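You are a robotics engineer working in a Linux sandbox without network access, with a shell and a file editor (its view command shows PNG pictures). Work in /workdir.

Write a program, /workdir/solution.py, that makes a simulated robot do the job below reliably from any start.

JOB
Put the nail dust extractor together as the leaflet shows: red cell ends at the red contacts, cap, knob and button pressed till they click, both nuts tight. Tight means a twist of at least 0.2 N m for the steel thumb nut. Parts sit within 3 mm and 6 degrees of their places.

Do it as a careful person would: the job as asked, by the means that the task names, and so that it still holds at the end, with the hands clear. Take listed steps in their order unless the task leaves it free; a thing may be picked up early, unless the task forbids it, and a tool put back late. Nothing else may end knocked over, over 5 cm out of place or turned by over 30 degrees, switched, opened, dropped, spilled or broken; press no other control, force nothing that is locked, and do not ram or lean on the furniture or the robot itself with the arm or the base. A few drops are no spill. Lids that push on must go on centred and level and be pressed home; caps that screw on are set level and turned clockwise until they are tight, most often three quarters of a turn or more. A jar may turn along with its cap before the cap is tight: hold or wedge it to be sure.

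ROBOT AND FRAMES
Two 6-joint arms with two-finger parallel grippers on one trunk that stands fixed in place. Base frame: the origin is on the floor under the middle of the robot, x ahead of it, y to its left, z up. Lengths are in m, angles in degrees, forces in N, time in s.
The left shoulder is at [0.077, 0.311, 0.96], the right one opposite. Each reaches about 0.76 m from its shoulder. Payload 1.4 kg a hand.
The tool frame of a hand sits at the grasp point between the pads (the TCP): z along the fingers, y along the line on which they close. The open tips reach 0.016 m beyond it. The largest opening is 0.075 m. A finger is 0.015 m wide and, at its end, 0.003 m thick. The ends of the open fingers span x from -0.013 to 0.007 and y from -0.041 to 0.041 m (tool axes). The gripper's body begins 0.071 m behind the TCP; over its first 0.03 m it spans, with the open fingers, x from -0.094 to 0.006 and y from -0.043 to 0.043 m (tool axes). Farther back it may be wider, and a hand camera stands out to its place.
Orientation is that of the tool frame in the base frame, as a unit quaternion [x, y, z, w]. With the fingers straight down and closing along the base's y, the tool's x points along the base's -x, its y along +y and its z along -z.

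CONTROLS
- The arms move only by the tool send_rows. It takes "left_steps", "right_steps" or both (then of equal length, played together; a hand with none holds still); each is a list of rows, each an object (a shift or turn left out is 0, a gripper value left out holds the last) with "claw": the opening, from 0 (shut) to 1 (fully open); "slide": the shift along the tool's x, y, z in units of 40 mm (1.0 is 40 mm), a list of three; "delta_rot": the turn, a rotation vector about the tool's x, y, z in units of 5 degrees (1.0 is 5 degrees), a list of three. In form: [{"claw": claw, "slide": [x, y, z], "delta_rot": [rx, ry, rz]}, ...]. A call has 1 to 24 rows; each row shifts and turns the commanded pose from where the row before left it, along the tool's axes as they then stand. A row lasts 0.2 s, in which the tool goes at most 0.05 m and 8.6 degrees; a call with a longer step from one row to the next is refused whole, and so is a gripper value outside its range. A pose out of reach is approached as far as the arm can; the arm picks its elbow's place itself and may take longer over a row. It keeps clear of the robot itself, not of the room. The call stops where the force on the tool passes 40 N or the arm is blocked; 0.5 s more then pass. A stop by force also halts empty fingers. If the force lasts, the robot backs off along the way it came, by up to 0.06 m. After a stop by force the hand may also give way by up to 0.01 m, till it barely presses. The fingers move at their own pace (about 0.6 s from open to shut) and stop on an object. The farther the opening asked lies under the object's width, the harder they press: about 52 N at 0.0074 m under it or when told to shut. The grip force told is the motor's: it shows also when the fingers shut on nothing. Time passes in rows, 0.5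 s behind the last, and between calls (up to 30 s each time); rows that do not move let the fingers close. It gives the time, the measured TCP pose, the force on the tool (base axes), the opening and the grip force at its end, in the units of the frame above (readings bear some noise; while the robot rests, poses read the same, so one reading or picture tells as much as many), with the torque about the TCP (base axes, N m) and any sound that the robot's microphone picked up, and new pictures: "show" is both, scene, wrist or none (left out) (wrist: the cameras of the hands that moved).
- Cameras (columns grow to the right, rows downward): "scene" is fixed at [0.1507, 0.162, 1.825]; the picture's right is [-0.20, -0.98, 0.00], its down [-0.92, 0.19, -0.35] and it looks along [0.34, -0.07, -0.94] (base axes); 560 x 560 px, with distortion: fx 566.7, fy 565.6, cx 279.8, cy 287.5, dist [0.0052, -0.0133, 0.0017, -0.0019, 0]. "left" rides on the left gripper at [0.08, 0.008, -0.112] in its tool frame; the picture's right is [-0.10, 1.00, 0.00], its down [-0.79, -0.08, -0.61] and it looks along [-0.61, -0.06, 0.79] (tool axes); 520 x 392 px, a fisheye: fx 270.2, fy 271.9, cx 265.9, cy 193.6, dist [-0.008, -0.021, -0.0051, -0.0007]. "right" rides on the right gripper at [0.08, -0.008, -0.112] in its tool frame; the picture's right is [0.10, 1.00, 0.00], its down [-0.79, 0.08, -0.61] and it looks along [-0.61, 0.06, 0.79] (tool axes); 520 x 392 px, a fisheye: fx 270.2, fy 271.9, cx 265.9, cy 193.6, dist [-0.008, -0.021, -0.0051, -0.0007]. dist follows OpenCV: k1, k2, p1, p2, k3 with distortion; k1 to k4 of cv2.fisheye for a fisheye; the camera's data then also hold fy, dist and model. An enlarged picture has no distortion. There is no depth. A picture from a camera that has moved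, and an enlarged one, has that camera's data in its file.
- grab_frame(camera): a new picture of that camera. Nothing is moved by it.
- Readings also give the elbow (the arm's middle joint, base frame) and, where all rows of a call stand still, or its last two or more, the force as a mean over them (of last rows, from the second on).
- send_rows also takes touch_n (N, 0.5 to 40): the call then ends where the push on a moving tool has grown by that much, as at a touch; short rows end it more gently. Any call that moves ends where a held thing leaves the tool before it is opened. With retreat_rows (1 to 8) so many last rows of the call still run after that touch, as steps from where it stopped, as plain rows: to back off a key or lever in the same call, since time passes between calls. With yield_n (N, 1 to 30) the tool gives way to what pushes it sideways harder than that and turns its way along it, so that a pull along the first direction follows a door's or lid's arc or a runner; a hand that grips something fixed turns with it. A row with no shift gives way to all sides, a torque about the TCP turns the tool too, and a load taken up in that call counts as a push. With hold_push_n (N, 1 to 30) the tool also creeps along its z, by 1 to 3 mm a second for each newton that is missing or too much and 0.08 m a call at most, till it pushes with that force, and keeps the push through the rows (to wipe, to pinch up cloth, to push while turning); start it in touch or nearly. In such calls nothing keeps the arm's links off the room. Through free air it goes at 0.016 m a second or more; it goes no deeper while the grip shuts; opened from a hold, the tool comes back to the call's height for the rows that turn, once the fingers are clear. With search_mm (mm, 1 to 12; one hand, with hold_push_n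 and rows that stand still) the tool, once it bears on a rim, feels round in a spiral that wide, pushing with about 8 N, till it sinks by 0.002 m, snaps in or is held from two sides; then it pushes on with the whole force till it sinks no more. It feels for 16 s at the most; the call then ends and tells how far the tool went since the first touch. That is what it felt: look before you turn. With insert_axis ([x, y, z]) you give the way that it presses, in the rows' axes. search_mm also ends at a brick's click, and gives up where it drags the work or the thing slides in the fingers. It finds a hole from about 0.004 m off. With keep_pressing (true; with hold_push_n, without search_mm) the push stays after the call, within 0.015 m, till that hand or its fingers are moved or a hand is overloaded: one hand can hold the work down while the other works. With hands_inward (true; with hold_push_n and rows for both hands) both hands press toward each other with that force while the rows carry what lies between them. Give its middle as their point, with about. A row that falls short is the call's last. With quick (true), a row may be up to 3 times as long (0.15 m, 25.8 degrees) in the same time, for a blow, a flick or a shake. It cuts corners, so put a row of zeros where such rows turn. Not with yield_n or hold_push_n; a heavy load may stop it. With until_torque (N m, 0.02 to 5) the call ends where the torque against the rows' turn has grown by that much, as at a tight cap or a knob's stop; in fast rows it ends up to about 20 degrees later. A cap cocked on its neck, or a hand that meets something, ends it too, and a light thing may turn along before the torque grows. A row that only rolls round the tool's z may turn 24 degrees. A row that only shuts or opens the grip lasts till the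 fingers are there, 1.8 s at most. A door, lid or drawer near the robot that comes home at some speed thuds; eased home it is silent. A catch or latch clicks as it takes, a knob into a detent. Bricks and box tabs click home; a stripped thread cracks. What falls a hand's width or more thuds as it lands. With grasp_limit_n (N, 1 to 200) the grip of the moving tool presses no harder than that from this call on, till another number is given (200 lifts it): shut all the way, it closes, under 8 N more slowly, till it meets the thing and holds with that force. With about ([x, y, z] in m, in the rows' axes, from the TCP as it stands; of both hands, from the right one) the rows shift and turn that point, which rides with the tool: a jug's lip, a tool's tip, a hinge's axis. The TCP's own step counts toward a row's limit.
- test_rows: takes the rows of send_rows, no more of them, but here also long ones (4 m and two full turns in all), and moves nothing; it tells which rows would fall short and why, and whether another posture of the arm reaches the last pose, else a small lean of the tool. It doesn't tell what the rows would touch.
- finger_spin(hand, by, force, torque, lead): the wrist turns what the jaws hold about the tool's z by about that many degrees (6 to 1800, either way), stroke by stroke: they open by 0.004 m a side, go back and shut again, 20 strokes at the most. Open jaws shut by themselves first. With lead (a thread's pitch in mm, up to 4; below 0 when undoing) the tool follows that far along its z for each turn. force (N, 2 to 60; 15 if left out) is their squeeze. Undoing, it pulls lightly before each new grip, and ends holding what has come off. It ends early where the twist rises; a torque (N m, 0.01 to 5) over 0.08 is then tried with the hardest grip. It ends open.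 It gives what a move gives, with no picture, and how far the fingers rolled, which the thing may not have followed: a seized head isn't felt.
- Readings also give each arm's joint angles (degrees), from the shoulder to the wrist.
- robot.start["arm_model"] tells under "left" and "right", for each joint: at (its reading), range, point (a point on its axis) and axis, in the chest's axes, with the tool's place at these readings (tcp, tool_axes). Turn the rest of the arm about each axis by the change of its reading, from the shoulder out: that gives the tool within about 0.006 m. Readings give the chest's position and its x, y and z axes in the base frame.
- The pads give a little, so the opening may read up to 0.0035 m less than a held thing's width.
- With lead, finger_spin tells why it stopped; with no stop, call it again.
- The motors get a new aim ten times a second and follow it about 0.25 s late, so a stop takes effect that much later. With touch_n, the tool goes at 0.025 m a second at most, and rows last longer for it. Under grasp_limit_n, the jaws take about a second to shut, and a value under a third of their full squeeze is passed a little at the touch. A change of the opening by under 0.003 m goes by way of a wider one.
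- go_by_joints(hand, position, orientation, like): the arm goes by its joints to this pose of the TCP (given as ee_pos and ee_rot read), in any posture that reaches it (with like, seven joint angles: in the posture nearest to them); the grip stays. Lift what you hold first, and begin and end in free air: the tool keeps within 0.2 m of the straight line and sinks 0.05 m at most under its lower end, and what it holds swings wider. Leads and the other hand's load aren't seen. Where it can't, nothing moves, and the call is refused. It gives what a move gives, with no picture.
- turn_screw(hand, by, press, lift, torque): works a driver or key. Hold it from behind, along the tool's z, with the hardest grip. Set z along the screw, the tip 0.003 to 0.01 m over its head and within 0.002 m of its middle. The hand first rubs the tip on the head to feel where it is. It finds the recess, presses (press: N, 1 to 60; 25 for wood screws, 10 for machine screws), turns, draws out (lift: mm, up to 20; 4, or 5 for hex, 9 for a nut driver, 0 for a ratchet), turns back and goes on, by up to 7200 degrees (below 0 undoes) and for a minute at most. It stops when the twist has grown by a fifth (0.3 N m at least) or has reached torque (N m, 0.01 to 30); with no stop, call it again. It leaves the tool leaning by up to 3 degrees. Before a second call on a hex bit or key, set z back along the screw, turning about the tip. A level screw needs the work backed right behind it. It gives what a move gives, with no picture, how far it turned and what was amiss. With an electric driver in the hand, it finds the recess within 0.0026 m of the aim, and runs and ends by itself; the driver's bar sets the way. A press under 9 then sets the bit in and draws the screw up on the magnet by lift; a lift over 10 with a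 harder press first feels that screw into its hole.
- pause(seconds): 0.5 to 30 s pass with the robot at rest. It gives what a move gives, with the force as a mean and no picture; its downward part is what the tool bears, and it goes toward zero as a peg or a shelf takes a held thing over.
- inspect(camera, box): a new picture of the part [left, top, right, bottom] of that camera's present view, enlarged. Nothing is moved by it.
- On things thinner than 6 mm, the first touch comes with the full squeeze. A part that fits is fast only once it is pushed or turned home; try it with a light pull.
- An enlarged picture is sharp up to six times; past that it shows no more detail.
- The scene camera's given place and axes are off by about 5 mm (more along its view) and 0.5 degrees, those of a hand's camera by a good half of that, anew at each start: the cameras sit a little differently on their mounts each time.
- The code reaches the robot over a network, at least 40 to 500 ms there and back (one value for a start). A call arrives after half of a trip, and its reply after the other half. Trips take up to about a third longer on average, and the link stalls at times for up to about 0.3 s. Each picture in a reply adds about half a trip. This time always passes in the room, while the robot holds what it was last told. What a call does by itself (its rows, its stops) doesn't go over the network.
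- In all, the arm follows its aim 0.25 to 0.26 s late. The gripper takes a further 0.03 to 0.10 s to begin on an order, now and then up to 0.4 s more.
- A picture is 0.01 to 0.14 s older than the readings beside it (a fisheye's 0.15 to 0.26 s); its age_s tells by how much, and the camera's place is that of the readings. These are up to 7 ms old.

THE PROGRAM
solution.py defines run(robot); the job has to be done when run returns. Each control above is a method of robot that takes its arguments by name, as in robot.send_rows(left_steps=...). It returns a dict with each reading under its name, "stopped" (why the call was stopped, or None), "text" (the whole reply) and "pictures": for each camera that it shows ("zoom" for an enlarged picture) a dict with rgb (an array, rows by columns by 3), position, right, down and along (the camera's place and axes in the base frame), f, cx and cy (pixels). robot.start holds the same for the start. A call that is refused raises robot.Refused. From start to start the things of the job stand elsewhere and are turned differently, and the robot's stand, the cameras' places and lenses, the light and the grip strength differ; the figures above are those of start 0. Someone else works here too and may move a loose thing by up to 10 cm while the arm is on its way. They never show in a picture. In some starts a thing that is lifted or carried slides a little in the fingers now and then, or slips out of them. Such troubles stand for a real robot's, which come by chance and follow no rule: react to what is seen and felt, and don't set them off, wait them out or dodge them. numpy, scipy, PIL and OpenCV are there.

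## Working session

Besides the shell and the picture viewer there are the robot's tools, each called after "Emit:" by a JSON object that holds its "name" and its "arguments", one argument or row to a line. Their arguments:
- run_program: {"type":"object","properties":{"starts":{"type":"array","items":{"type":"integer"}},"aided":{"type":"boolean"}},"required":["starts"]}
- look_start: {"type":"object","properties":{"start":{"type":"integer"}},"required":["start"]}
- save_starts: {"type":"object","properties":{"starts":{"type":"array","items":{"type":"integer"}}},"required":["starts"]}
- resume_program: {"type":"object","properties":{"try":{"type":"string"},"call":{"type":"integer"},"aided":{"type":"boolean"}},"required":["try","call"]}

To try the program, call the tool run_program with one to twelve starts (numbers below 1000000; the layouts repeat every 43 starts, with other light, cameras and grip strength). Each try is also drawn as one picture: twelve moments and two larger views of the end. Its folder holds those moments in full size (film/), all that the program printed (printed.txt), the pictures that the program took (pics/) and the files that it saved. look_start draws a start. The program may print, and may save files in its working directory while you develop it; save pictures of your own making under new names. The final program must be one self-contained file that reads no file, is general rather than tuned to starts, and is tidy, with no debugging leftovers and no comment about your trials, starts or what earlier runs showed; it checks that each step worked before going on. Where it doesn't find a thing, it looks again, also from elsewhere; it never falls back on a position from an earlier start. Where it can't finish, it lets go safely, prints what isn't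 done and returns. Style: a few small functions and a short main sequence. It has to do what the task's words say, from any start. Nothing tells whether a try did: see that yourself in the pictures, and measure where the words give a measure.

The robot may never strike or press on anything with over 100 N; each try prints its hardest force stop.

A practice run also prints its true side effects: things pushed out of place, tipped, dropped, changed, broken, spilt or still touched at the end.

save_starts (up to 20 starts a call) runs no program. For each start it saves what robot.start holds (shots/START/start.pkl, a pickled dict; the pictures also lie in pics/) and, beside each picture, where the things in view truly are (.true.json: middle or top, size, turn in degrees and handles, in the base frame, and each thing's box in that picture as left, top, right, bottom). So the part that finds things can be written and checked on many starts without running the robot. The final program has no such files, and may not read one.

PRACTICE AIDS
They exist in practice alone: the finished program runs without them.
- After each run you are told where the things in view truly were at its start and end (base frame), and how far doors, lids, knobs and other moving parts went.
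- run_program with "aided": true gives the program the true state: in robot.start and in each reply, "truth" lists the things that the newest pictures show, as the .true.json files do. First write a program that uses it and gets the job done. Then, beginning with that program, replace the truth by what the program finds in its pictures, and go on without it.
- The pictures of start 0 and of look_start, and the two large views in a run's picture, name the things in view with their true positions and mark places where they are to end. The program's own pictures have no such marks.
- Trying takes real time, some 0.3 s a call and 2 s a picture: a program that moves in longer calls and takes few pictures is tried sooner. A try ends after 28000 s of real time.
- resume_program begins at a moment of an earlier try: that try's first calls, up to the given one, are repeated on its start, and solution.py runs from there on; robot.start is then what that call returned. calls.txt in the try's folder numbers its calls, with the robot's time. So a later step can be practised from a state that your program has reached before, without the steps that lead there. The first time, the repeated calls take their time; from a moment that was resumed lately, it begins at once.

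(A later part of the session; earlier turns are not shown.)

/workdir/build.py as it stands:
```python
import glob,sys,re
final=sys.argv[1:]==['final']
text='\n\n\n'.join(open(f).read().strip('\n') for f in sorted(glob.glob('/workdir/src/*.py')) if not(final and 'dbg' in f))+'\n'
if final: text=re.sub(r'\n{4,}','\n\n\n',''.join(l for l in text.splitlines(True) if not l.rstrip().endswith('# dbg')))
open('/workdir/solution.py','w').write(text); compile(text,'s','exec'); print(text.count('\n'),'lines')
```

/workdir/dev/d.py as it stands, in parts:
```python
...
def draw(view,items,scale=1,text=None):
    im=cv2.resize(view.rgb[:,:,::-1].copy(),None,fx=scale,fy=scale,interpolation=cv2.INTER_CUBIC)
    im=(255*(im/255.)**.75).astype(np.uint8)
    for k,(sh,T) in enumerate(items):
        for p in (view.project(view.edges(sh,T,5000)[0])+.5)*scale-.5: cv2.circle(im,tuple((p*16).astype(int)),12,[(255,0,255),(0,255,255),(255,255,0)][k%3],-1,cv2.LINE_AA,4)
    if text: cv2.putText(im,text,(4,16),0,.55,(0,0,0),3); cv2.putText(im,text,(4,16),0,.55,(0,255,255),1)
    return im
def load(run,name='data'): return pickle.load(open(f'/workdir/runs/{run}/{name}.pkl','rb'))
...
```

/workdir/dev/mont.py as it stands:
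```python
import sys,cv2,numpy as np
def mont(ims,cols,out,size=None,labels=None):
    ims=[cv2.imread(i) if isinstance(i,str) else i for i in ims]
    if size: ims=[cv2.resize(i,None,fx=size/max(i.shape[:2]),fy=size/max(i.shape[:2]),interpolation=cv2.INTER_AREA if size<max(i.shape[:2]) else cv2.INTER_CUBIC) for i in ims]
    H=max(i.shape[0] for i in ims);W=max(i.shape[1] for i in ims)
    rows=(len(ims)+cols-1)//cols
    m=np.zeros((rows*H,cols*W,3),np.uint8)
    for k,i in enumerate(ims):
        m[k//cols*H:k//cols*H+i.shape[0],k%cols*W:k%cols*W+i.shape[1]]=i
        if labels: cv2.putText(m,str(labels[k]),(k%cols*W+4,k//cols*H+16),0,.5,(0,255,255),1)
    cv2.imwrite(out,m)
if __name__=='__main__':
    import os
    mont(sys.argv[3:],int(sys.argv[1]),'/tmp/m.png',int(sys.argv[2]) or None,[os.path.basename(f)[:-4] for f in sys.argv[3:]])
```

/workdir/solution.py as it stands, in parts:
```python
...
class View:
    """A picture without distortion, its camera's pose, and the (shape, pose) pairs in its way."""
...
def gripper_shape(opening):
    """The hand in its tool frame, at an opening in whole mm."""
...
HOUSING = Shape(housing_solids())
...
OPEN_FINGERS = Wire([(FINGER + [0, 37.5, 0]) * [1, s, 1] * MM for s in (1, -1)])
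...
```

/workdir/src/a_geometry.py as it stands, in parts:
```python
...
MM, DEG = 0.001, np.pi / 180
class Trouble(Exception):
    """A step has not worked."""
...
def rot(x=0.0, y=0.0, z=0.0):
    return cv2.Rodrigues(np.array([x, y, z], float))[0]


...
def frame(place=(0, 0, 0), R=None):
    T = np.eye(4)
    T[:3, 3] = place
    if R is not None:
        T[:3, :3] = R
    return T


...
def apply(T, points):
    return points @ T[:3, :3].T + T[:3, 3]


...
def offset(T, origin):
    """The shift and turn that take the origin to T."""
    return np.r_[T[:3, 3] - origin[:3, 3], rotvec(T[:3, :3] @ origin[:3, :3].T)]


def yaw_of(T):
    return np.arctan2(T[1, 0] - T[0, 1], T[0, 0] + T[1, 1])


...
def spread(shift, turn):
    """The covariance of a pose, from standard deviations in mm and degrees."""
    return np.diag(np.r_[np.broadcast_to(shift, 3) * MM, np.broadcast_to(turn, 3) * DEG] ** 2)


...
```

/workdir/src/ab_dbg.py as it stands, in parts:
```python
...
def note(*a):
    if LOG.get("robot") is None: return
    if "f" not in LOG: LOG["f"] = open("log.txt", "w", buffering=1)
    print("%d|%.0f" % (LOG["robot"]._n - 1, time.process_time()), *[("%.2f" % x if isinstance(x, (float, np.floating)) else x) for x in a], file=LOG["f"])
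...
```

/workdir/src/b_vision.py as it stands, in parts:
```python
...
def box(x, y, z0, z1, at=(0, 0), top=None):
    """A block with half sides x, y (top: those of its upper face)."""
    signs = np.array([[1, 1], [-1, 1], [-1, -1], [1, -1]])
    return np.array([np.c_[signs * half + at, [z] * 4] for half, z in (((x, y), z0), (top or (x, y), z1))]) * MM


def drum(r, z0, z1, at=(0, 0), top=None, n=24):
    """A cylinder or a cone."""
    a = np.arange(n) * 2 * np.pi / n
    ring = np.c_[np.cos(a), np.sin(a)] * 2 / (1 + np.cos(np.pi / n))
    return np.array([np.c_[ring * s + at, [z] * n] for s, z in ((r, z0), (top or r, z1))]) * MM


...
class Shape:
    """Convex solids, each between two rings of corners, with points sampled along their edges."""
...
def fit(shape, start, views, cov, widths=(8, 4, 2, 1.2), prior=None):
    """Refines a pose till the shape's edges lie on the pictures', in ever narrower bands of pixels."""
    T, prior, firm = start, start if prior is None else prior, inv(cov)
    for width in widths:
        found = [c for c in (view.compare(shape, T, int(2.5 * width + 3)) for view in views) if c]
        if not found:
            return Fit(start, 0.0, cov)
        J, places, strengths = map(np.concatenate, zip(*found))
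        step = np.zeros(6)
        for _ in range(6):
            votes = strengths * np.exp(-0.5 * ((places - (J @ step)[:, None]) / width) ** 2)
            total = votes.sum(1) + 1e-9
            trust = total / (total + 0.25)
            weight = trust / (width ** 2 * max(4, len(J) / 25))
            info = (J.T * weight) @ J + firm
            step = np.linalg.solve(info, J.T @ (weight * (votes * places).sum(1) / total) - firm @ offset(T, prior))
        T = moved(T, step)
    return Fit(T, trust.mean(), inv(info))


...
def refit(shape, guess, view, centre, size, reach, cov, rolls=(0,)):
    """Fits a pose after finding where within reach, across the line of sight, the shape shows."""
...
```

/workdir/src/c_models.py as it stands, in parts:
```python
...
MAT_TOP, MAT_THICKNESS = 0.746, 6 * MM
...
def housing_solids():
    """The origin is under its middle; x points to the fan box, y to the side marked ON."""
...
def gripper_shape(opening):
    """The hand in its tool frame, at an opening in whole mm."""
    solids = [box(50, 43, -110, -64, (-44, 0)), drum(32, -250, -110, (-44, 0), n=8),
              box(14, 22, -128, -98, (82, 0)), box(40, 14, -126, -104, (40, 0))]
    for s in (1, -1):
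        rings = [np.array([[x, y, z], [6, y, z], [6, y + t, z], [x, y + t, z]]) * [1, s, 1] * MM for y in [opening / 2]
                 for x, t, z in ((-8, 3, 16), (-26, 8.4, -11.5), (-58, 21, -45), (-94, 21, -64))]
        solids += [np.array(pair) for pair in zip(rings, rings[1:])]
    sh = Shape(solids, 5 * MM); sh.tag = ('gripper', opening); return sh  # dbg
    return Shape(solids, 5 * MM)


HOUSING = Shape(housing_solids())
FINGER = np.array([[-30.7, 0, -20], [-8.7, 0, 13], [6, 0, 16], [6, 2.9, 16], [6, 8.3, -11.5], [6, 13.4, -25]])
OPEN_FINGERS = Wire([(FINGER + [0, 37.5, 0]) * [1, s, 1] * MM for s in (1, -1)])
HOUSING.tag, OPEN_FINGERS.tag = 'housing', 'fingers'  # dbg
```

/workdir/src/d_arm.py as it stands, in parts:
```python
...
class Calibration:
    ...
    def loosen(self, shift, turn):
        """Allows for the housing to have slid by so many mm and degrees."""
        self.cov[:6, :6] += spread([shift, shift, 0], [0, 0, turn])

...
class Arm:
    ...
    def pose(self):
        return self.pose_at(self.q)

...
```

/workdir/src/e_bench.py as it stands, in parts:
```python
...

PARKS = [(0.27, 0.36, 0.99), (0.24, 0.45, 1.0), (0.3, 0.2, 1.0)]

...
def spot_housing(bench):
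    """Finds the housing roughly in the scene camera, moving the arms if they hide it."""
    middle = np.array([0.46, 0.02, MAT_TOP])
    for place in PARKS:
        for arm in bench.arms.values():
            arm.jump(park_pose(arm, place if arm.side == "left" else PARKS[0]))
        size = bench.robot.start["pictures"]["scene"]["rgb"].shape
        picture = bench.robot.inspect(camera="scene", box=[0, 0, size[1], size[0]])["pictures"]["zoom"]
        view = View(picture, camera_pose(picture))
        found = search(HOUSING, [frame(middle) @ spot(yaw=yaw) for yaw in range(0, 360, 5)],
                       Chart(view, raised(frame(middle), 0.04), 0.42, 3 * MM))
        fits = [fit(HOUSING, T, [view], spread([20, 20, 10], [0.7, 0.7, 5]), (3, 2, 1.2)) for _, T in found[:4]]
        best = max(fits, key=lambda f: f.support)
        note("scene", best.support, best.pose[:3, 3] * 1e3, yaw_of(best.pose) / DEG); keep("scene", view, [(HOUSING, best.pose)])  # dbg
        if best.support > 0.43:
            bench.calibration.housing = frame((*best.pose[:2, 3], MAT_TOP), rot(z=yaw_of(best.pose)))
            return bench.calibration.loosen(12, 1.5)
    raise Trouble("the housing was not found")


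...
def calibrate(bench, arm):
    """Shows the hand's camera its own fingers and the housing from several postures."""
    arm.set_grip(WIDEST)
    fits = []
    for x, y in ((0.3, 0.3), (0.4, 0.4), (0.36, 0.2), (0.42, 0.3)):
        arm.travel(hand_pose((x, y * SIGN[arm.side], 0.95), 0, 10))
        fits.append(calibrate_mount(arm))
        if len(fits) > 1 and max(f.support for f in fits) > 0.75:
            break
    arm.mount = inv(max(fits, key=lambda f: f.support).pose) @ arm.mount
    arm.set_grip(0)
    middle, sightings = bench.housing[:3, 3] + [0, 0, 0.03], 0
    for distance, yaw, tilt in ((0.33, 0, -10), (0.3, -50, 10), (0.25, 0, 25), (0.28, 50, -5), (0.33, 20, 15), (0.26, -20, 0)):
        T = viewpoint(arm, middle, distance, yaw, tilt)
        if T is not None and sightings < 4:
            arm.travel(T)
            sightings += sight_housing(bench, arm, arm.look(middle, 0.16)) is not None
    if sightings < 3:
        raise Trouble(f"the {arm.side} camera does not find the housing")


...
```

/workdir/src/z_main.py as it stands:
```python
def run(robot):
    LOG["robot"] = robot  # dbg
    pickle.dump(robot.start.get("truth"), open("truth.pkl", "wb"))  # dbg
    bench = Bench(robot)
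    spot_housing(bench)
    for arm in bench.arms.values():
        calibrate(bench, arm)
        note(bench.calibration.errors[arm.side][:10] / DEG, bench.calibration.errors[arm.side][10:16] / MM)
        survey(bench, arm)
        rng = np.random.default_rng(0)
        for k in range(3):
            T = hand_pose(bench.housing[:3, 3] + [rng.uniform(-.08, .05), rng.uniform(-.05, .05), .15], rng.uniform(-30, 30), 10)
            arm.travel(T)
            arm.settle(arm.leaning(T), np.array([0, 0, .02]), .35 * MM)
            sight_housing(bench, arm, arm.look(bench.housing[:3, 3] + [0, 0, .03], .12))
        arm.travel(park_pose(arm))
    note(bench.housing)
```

Emit:
{"name": "run_program", "arguments": {
  "starts": [0,10,14],
  "aided": true
}}

```text
start 0: the program crashed; ended at 40 s after 25 calls; force stops 0; side effects: none; picture: runs/009_start0/film.png
truly, at the start (base frame, m): extractor housing middle [0.563, 0.02, 0.798], turned -90.0 degrees; fan motor middle [0.507, 0.464, 0.763], turned 16.0 degrees; fan wheel middle [0.481, 0.273, 0.755], turned -85.0 degrees; battery cell middle [0.5, -0.195, 0.753], turned -90.0 degrees; battery cell middle [0.392, -0.144, 0.75], turned -42.0 degrees; wrist rest middle [0.409, -0.317, 0.767], turned 50.0 degrees; filter frame middle [0.626, 0.233, 0.756], turned -90.0 degrees; pleated filter middle [0.651, 0.393, 0.754], turned -178.0 degrees; pleated filter middle [0.668, -0.342, 0.754], turned -66.0 degrees; copper grille middle [0.625, -0.178, 0.758], turned -13.0 degrees; rubber washer middle [0.367, 0.261, 0.744], turned -148.0 degrees; rubber washer middle [0.378, 0.003, 0.744], turned -142.0 degrees; yellow fan cap middle [0.518, 0.188, 0.752], turned 90.0 degrees; speed knob middle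 [0.451, 0.182, 0.754], turned -73.0 degrees; power button middle [0.394, 0.216, 0.747], turned 108.0 degrees; steel thumb nut middle [0.5, -0.115, 0.752], turned 90.0 degrees
truly, at the end (base frame, m): extractor housing middle [0.563, 0.02, 0.798], turned -90.0 degrees; fan motor middle [0.507, 0.464, 0.763], turned 16.0 degrees; fan wheel middle [0.481, 0.273, 0.755], turned -85.0 degrees; battery cell middle [0.5, -0.195, 0.753], turned -90.0 degrees; battery cell middle [0.392, -0.144, 0.75], turned -42.0 degrees; wrist rest middle [0.409, -0.317, 0.767], turned 50.0 degrees; filter frame middle [0.626, 0.233, 0.756], turned -90.0 degrees; pleated filter middle [0.651, 0.393, 0.754], turned -178.0 degrees; pleated filter middle [0.668, -0.342, 0.754], turned -66.0 degrees; copper grille middle [0.625, -0.178, 0.758], turned -13.0 degrees; rubber washer middle [0.367, 0.261, 0.744], turned -148.0 degrees; rubber washer middle [0.378, 0.003, 0.744], turned -142.0 degrees; yellow fan cap middle [0.518, 0.188, 0.752], turned 90.0 degrees; speed knob middle [0.451, 0.182, 0.754], turned -73.0 degrees; power button middle [0.394, 0.216, 0.747], turned 108.0 degrees; steel thumb nut middle [0.5, -0.115, 0.752], turned 90.0 degrees
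Traceback (most recent call last):
  File "solution.py", line 772, in run
    calibrate(bench, arm)
    ~~~~~~~~~^^^^^^^^^^^^
  File "solution.py", line 749, in calibrate
    raise Trouble(f"the {arm.side} camera does not find the housing")
<run_path>.Trouble: the left camera does not find the housing

start 10: the program crashed; ended at 50 s after 29 calls; force stops 0; side effects: none; picture: runs/009_start10/film.png
truly, at the start (base frame, m): extractor housing middle [0.363, 0.02, 0.798], turned -90.0 degrees; fan motor middle [0.357, 0.362, 0.769], turned 24.0 degrees; fan wheel middle [0.202, 0.306, 0.754], turned 100.0 degrees; battery cell middle [0.306, -0.264, 0.753], turned -118.0 degrees; battery cell middle [0.264, -0.2, 0.753], turned -86.0 degrees; wrist rest middle [0.218, -0.35, 0.765], turned -57.0 degrees; filter frame middle [0.426, 0.233, 0.756], turned -90.0 degrees; pleated filter middle [0.457, 0.451, 0.752], turned 35.0 degrees; pleated filter middle [0.372, -0.33, 0.754], turned -91.0 degrees; copper grille middle [0.426, -0.193, 0.758], turned -90.0 degrees; rubber washer middle [0.25, 0.496, 0.744], turned -75.0 degrees; rubber washer middle [0.352, 0.496, 0.744], turned -109.0 degrees; yellow fan cap middle [0.329, 0.227, 0.752], turned 11.0 degrees; speed knob middle [0.282, 0.142, 0.754], turned -14.0 degrees; power button middle [0.184, 0.118, 0.747], turned 177.0 degrees; steel thumb nut middle [0.321, -0.148, 0.752], turned 152.0 degrees
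truly, at the end (base frame, m): extractor housing middle [0.363, 0.02, 0.798], turned -90.0 degrees; fan motor middle [0.357, 0.362, 0.769], turned 24.0 degrees; fan wheel middle [0.202, 0.306, 0.754], turned 100.0 degrees; battery cell middle [0.306, -0.264, 0.753], turned -118.0 degrees; battery cell middle [0.264, -0.2, 0.753], turned -86.0 degrees; wrist rest middle [0.218, -0.35, 0.765], turned -57.0 degrees; filter frame middle [0.426, 0.233, 0.756], turned -90.0 degrees; pleated filter middle [0.457, 0.451, 0.752], turned 35.0 degrees; pleated filter middle [0.372, -0.33, 0.754], turned -91.0 degrees; copper grille middle [0.426, -0.193, 0.758], turned -90.0 degrees; rubber washer middle [0.25, 0.496, 0.744], turned -75.0 degrees; rubber washer middle [0.352, 0.496, 0.744], turned -109.0 degrees; yellow fan cap middle [0.329, 0.227, 0.752], turned 11.0 degrees; speed knob middle [0.282, 0.142, 0.754], turned -14.0 degrees; power button middle [0.184, 0.118, 0.747], turned 177.0 degrees; steel thumb nut middle [0.321, -0.148, 0.752], turned 152.0 degrees
Traceback (most recent call last):
  File "solution.py", line 772, in run
    calibrate(bench, arm)
    ~~~~~~~~~^^^^^^^^^^^^
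  File "solution.py", line 749, in calibrate
    raise Trouble(f"the {arm.side} camera does not find the housing")
<run_path>.Trouble: the left camera does not find the housing

start 14: the program crashed; ended at 45 s after 25 calls; force stops 0; side effects: none; picture: runs/009_start14/film.png
truly, at the start (base frame, m): extractor housing middle [0.463, 0.07, 0.798], turned -90.0 degrees; fan motor middle [0.278, 0.322, 0.763], turned 118.0 degrees; fan wheel middle [0.327, 0.523, 0.749], turned 157.0 degrees; battery cell middle [0.4, -0.145, 0.753], turned -90.0 degrees; battery cell middle [0.299, -0.135, 0.751], turned 12.0 degrees; wrist rest middle [0.408, -0.345, 0.764], turned -2.0 degrees; filter frame middle [0.526, 0.283, 0.756], turned -90.0 degrees; pleated filter middle [0.497, 0.494, 0.752], turned -23.0 degrees; pleated filter middle [0.606, -0.304, 0.754], turned 123.0 degrees; copper grille middle [0.526, -0.143, 0.758], turned -90.0 degrees; rubber washer middle [0.259, -0.02, 0.744], turned -114.0 degrees; rubber washer middle [0.318, -0.075, 0.75], turned -31.0 degrees; yellow fan cap middle [0.418, 0.238, 0.752], turned 90.0 degrees; speed knob middle [0.373, 0.238, 0.754], turned 90.0 degrees; power button middle [0.275, 0.268, 0.747], turned 98.0 degrees; steel thumb nut middle [0.409, -0.067, 0.752], turned 21.0 degrees
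truly, at the end (base frame, m): extractor housing middle [0.463, 0.07, 0.798], turned -90.0 degrees; fan motor middle [0.278, 0.322, 0.763], turned 118.0 degrees; fan wheel middle [0.327, 0.523, 0.749], turned 157.0 degrees; battery cell middle [0.4, -0.145, 0.753], turned -90.0 degrees; battery cell middle [0.299, -0.135, 0.751], turned 12.0 degrees; wrist rest middle [0.408, -0.345, 0.764], turned -2.0 degrees; filter frame middle [0.526, 0.283, 0.756], turned -90.0 degrees; pleated filter middle [0.497, 0.494, 0.752], turned -23.0 degrees; pleated filter middle [0.606, -0.304, 0.754], turned 123.0 degrees; copper grille middle [0.526, -0.143, 0.758], turned -90.0 degrees; rubber washer middle [0.259, -0.02, 0.744], turned -114.0 degrees; rubber washer middle [0.318, -0.075, 0.75], turned -31.0 degrees; yellow fan cap middle [0.418, 0.238, 0.752], turned 90.0 degrees; speed knob middle [0.373, 0.238, 0.754], turned 90.0 degrees; power button middle [0.275, 0.268, 0.747], turned 98.0 degrees; steel thumb nut middle [0.409, -0.067, 0.752], turned 21.0 degrees
Traceback (most recent call last):
  File "solution.py", line 772, in run
    calibrate(bench, arm)
    ~~~~~~~~~^^^^^^^^^^^^
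  File "solution.py", line 749, in calibrate
    raise Trouble(f"the {arm.side} camera does not find the housing")
<run_path>.Trouble: the left camera does not find the housing
```

```bash
cd /workdir
cat runs/009_start0/log.txt | cut -c1-200; cat runs/009_start10/log.txt | cut -c1-200
cat >> dev/d.py <<'E'
import solution as _S
def shape_of(tag):
    if tag is None: return None
    if isinstance(tag,tuple): return gripper_shape(tag[1])
    return {'housing':HOUSING,'fingers':OPEN_FINGERS}.get(tag) or [k for k in _S.KINDS if k.name==tag][0].shape
def kept(path):
    path=path[:-4] if path[-4]=='.' else path
    d=pickle.load(open(path+'.pkl','rb')); pic=dict(rgb=cv2.imread(path+'.png')[:,:,::-1].copy(),f=d['f'],cx=d['c'][0],cy=d['c'][1])
    d['view']=View(pic,d['pose'],[(shape_of(t),T) for t,T in d['blockers']]); d['items']=[(shape_of(t),T) for t,T in d['items']]; d['name']=path.split('/')[-3][4:]+' '+path.split('/')[-1]
    return d
def views(run,pat='*'): return [kept(f) for f in sorted(glob.glob(f'/workdir/runs/{run}/views/{pat}.pkl'))]
E
cat > dev/show.py <<'E'
from d import *
# show.py cols size run:pattern ...
ims=[draw(k['view'],k['items'],1,k['name']) for a in sys.argv[3:] for k in views(*a.split(':'))]
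mont(ims,int(sys.argv[1]),'/tmp/m.png',int(sys.argv[2]) or None)
E
cd dev; python show.py 4 400 '009_start0:*'
```

```text
3|2 scene 0.62 [563.71  22.51 747.01] -0.11
3|2   kept views/001_scene
6|2 mount left 0.72 [ 0.71  4.67 -5.83 -0.06 -0.02  0.04]
6|2   kept views/002_fingers
8|2 mount left 0.66 [ 0.75  4.68 -5.86 -0.07 -0.02  0.06]
8|2   kept views/003_fingers
10|2 mount left 0.70 [ 0.66  4.62 -5.69 -0.04 -0.02  0.02]
10|2   kept views/004_fingers
12|2 mount left 0.68 [ 0.69  4.67 -5.85 -0.05 -0.02  0.04]
12|2   kept views/005_fingers
15|2 housing left 0.00 [0. 0. 0. 0. 0. 0.] sd [32.01 32.93 31.52  3.11  4.09  3.85]
15|2   kept views/006_housing
17|2 housing left 0.00 [0. 0. 0. 0. 0. 0.] sd [31.44 31.57 30.75  2.95  4.23  3.84]
17|2   kept views/007_housing
19|2 housing left 0.00 [0. 0. 0. 0. 0. 0.] sd [29.53 30.82 31.    3.11  4.11  3.85]
19|2   kept views/008_housing
21|2 housing left 0.00 [0. 0. 0. 0. 0. 0.] sd [27.69 32.72 30.    3.64  3.79  3.71]
21|2   kept views/009_housing
23|2 housing left 0.00 [0. 0. 0. 0. 0. 0.] sd [30.53 33.06 30.88  3.3   3.96  3.84]
23|2   kept views/010_housing
25|3 housing left 0.00 [0. 0. 0. 0. 0. 0.] sd [29.33 30.45 30.15  3.01  4.2   3.84]
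25|3   kept views/011_housing
3|2 scene 0.38 [375.07  41.07 744.93] -0.08
3|2   kept views/001_scene
6|3 scene 0.44 [373.91  43.07 746.88] 0.38
6|3   kept views/002_scene
9|3 mount left 0.71 [ 0.11  2.09 -2.72 -0.05 -0.    0.04]
9|3   kept views/003_fingers
11|3 mount left 0.73 [ 0.1   2.1  -2.67 -0.06 -0.    0.05]
11|3   kept views/004_fingers
13|3 mount left 0.73 [ 0.09  2.1  -2.68 -0.06 -0.    0.05]
13|3   kept views/005_fingers
15|3 mount left 0.73 [ 0.09  2.1  -2.67 -0.05 -0.    0.05]
15|3   kept views/006_fingers
18|3 housing left 0.00 [0. 0. 0. 0. 0. 0.] sd [29.97 28.39 20.64  3.37  3.88  3.85]
18|3   kept views/007_housing
21|3 housing left 0.00 [0. 0. 0. 0. 0. 0.] sd [30.82 28.7  21.95  3.34  3.91  3.84]
21|3   kept views/008_housing
23|3 housing left 0.00 [0. 0. 0. 0. 0. 0.] sd [29.11 28.44 24.19  3.46  3.76  3.85]
23|3   kept views/009_housing
25|3 housing left 0.00 [0. 0. 0. 0. 0. 0.] sd [30.38 27.1  20.54  3.18  4.04  3.85]
25|3   kept views/010_housing
27|4 housing left 0.00 [0. 0. 0. 0. 0. 0.] sd [30.12 31.21 23.59  3.63  3.62  3.85]
27|4   kept views/011_housing
29|4 housing left 0.00 [0. 0. 0. 0. 0. 0.] sd [28.44 28.52 20.54  3.54  3.72  3.85]
29|4   kept views/012_housing
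```

View /tmp/m.png

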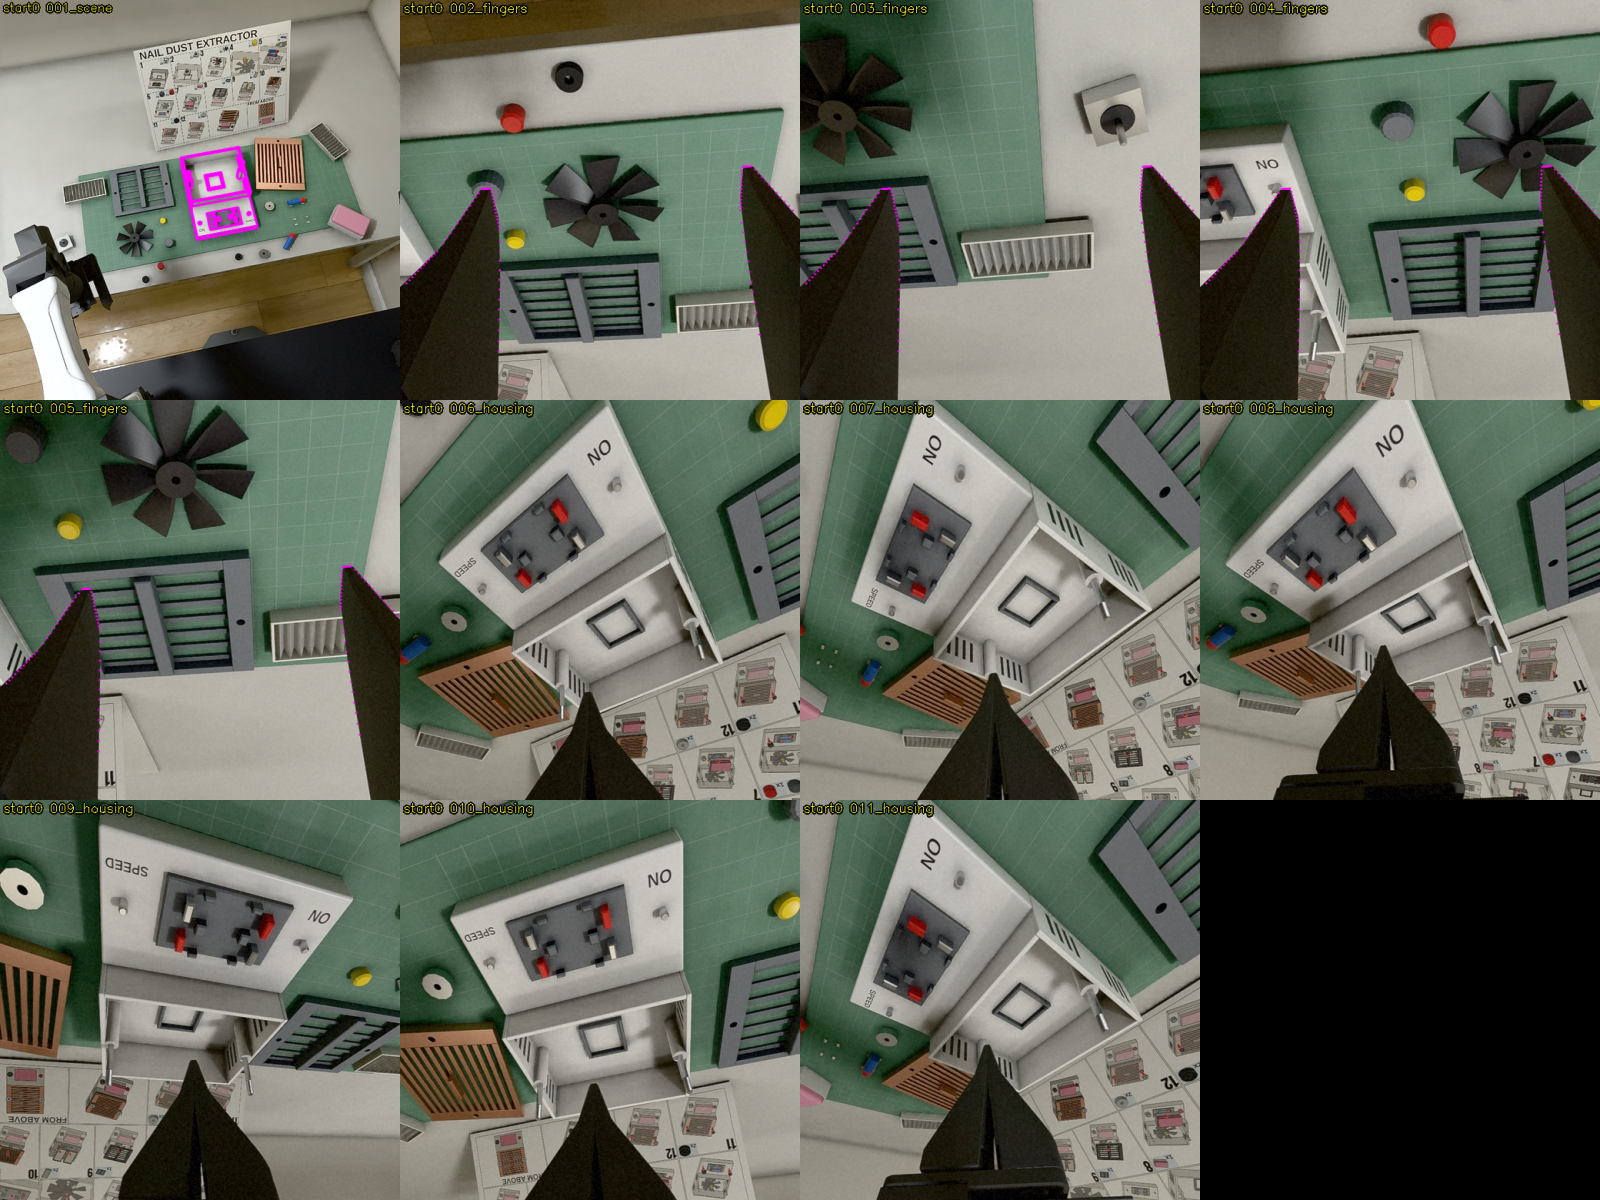

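```bash
cd /workdir; python - <<'E'
def sub(p,a,b):
    p='/workdir/src/'+p; s=open(p).read(); assert a in s,(p,a); open(p,'w').write(s.replace(a,b))
sub('c_models.py','''    solids = [box(50, 43, -110, -64, (-44, 0)), drum(32, -250, -110, (-44, 0), n=8),
              box(14, 22, -128, -98, (82, 0)), box(40, 14, -126, -104, (40, 0))]
''','''    solids = [box(50, 43, -110, -64, (-44, 0)), drum(32, -250, -110, (-44, 0), n=8)]
''')
sub('c_models.py','HOUSING = Shape(housing_solids())\n','HOUSING = Shape(housing_solids())\nCAMERA = Shape([box(14, 22, -128, -98, (82, 0)), box(40, 14, -126, -104, (40, 0))], 10 * MM)\n')
sub('e_bench.py','''    middle = np.array([0.46, 0.02, MAT_TOP])
    for place in PARKS:''','''    middle, fits = np.array([0.46, 0.02, MAT_TOP]), []
    for place in PARKS:''')
sub('e_bench.py','fits = [fit(HOUSING, T, [view], spread([20','fits += [fit(HOUSING, T, [view], spread([20')
sub('e_bench.py','''        if best.support > 0.43:
            bench.calibration.housing = frame((*best.pose[:2, 3], MAT_TOP), rot(z=yaw_of(best.pose)))
            return bench.calibration.loosen(12, 1.5)
    raise Trouble("the housing was not found")
''','''        if best.support > 0.43:
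            break
    bench.calibration.housing = frame((*best.pose[:2, 3], MAT_TOP), rot(z=yaw_of(best.pose)))
    bench.calibration.loosen(15, 1.5)
''')
sub('e_bench.py','if len(fits) > 1 and max(f.support for f in fits) > 0.75:','if fits[-1].support > 0.62:')
sub('e_bench.py','(0.24, 0.45, 1.0)','(0.2, 0.52, 1.0)')
E
cat > sub.py <<'E'
def sub(p,a,b):
    p='/workdir/src/'+p; s=open(p).read(); assert s.count(a)>=1,(p,a); open(p,'w').write(s.replace(a,b))
E
python build.py; cd dev; cat > t2.py <<'E'
from d import *
ims=[]
for run in ('009_start0','009_start10','009_start14'):
  for k in views(run,'*housing'):
    t=time.process_time(); H=k['prior']; f=refit(HOUSING,H,k['view'],apply(H,np.array([0,0,.03])),.16,.08,k['cov'],range(-9,10,3))
    print(k['name'],'%.2f'%f.support,offset(f.pose,H)*U,np.sqrt(np.diag(f.cov))*U,'%.1f s'%(time.process_time()-t))
E
python t2.py
```

```text
782 lines
start0 006_housing 0.65 [ 2.54  0.57 -0.28  0.44 -0.56  0.88] [0.67 0.43 0.96 0.51 0.48 0.21] 0.4 s
start0 007_housing 0.68 [ 1.61  0.26 -0.34  0.48 -0.43  1.08] [0.46 0.49 0.84 0.46 0.44 0.2 ] 0.4 s
start0 008_housing 0.67 [ 1.89 -1.96  1.15  0.25 -0.54  1.  ] [0.53 0.36 0.68 0.43 0.44 0.21] 0.4 s
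start0 009_housing 0.66 [ 1.47 -2.13  3.86  0.53 -0.83  0.79] [0.66 0.46 0.69 0.46 0.39 0.23] 0.3 s
start0 010_housing 0.66 [ 2.53  0.53  2.55  0.53 -0.66  0.94] [0.68 0.42 0.85 0.55 0.44 0.25] 0.3 s
start0 011_housing 0.68 [ 0.88 -1.48  1.03  0.36 -0.51  0.98] [0.47 0.44 0.75 0.45 0.45 0.21] 0.4 s
start10 007_housing 0.67 [-12.68 -26.96   2.17  -0.68   0.01  -3.3 ] [0.38 0.44 0.92 0.66 0.52 0.2 ] 0.4 s
start10 008_housing 0.68 [ -7.66 -27.78   2.2   -0.84  -0.78  -2.95] [0.36 0.58 0.89 0.45 0.44 0.22] 0.4 s
start10 009_housing 0.67 [ -9.42 -27.3    2.41  -0.07  -1.    -2.64] [0.43 0.5  0.71 0.44 0.43 0.23] 0.4 s
start10 010_housing 0.69 [-14.33 -26.02   2.32  -1.     0.22  -3.13] [0.35 0.44 0.9  0.66 0.49 0.17] 0.4 s
start10 011_housing 0.67 [-11.3  -28.61   1.86  -0.43  -0.34  -3.17] [0.55 0.5  0.97 0.58 0.49 0.22] 0.4 s
start10 012_housing 0.69 [ -9.14 -26.85   2.1   -1.15  -0.38  -3.29] [0.39 0.41 0.95 0.52 0.57 0.2 ] 0.3 s
start14 006_housing 0.68 [ 0.69 -0.34 -1.03 -0.22  0.53 -0.27] [0.48 0.47 0.95 0.58 0.5  0.22] 0.4 s
start14 007_housing 0.70 [ 2.63  0.55 -0.49 -0.39  0.35 -0.14] [0.37 0.47 0.87 0.44 0.46 0.19] 0.4 s
start14 008_housing 0.69 [ 1.98 -1.07 -1.11 -0.33  0.44 -0.41] [0.5  0.36 0.7  0.46 0.43 0.21] 0.3 s
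start14 009_housing 0.65 [ 1.78  0.01  0.87 -0.57  0.46 -0.06] [0.38 0.39 0.72 0.59 0.48 0.21] 0.4 s
start14 010_housing 0.66 [ 1.29 -1.17 -1.   -0.4   0.4  -0.25] [0.6  0.43 0.9  0.6  0.48 0.24] 0.3 s
start14 011_housing 0.69 [ 1.91  0.82  0.49 -0.13  0.53 -0.24] [0.41 0.42 0.84 0.52 0.5  0.21] 0.4 s
```

```bash
cd /workdir; python - <<'E'
from sub import sub
sub('b_vision.py','max(4, len(J) / 25)','max(2, len(J) / 120)')
sub('z_main.py','def run(robot):\n','def run(robot):  # dbg\n    try: main(robot)  # dbg\n    except Exception: import traceback; note(traceback.format_exc()); print("EXC")  # dbg\ndef main(robot):\n')
E
python build.py
```

```text
785 lines
```

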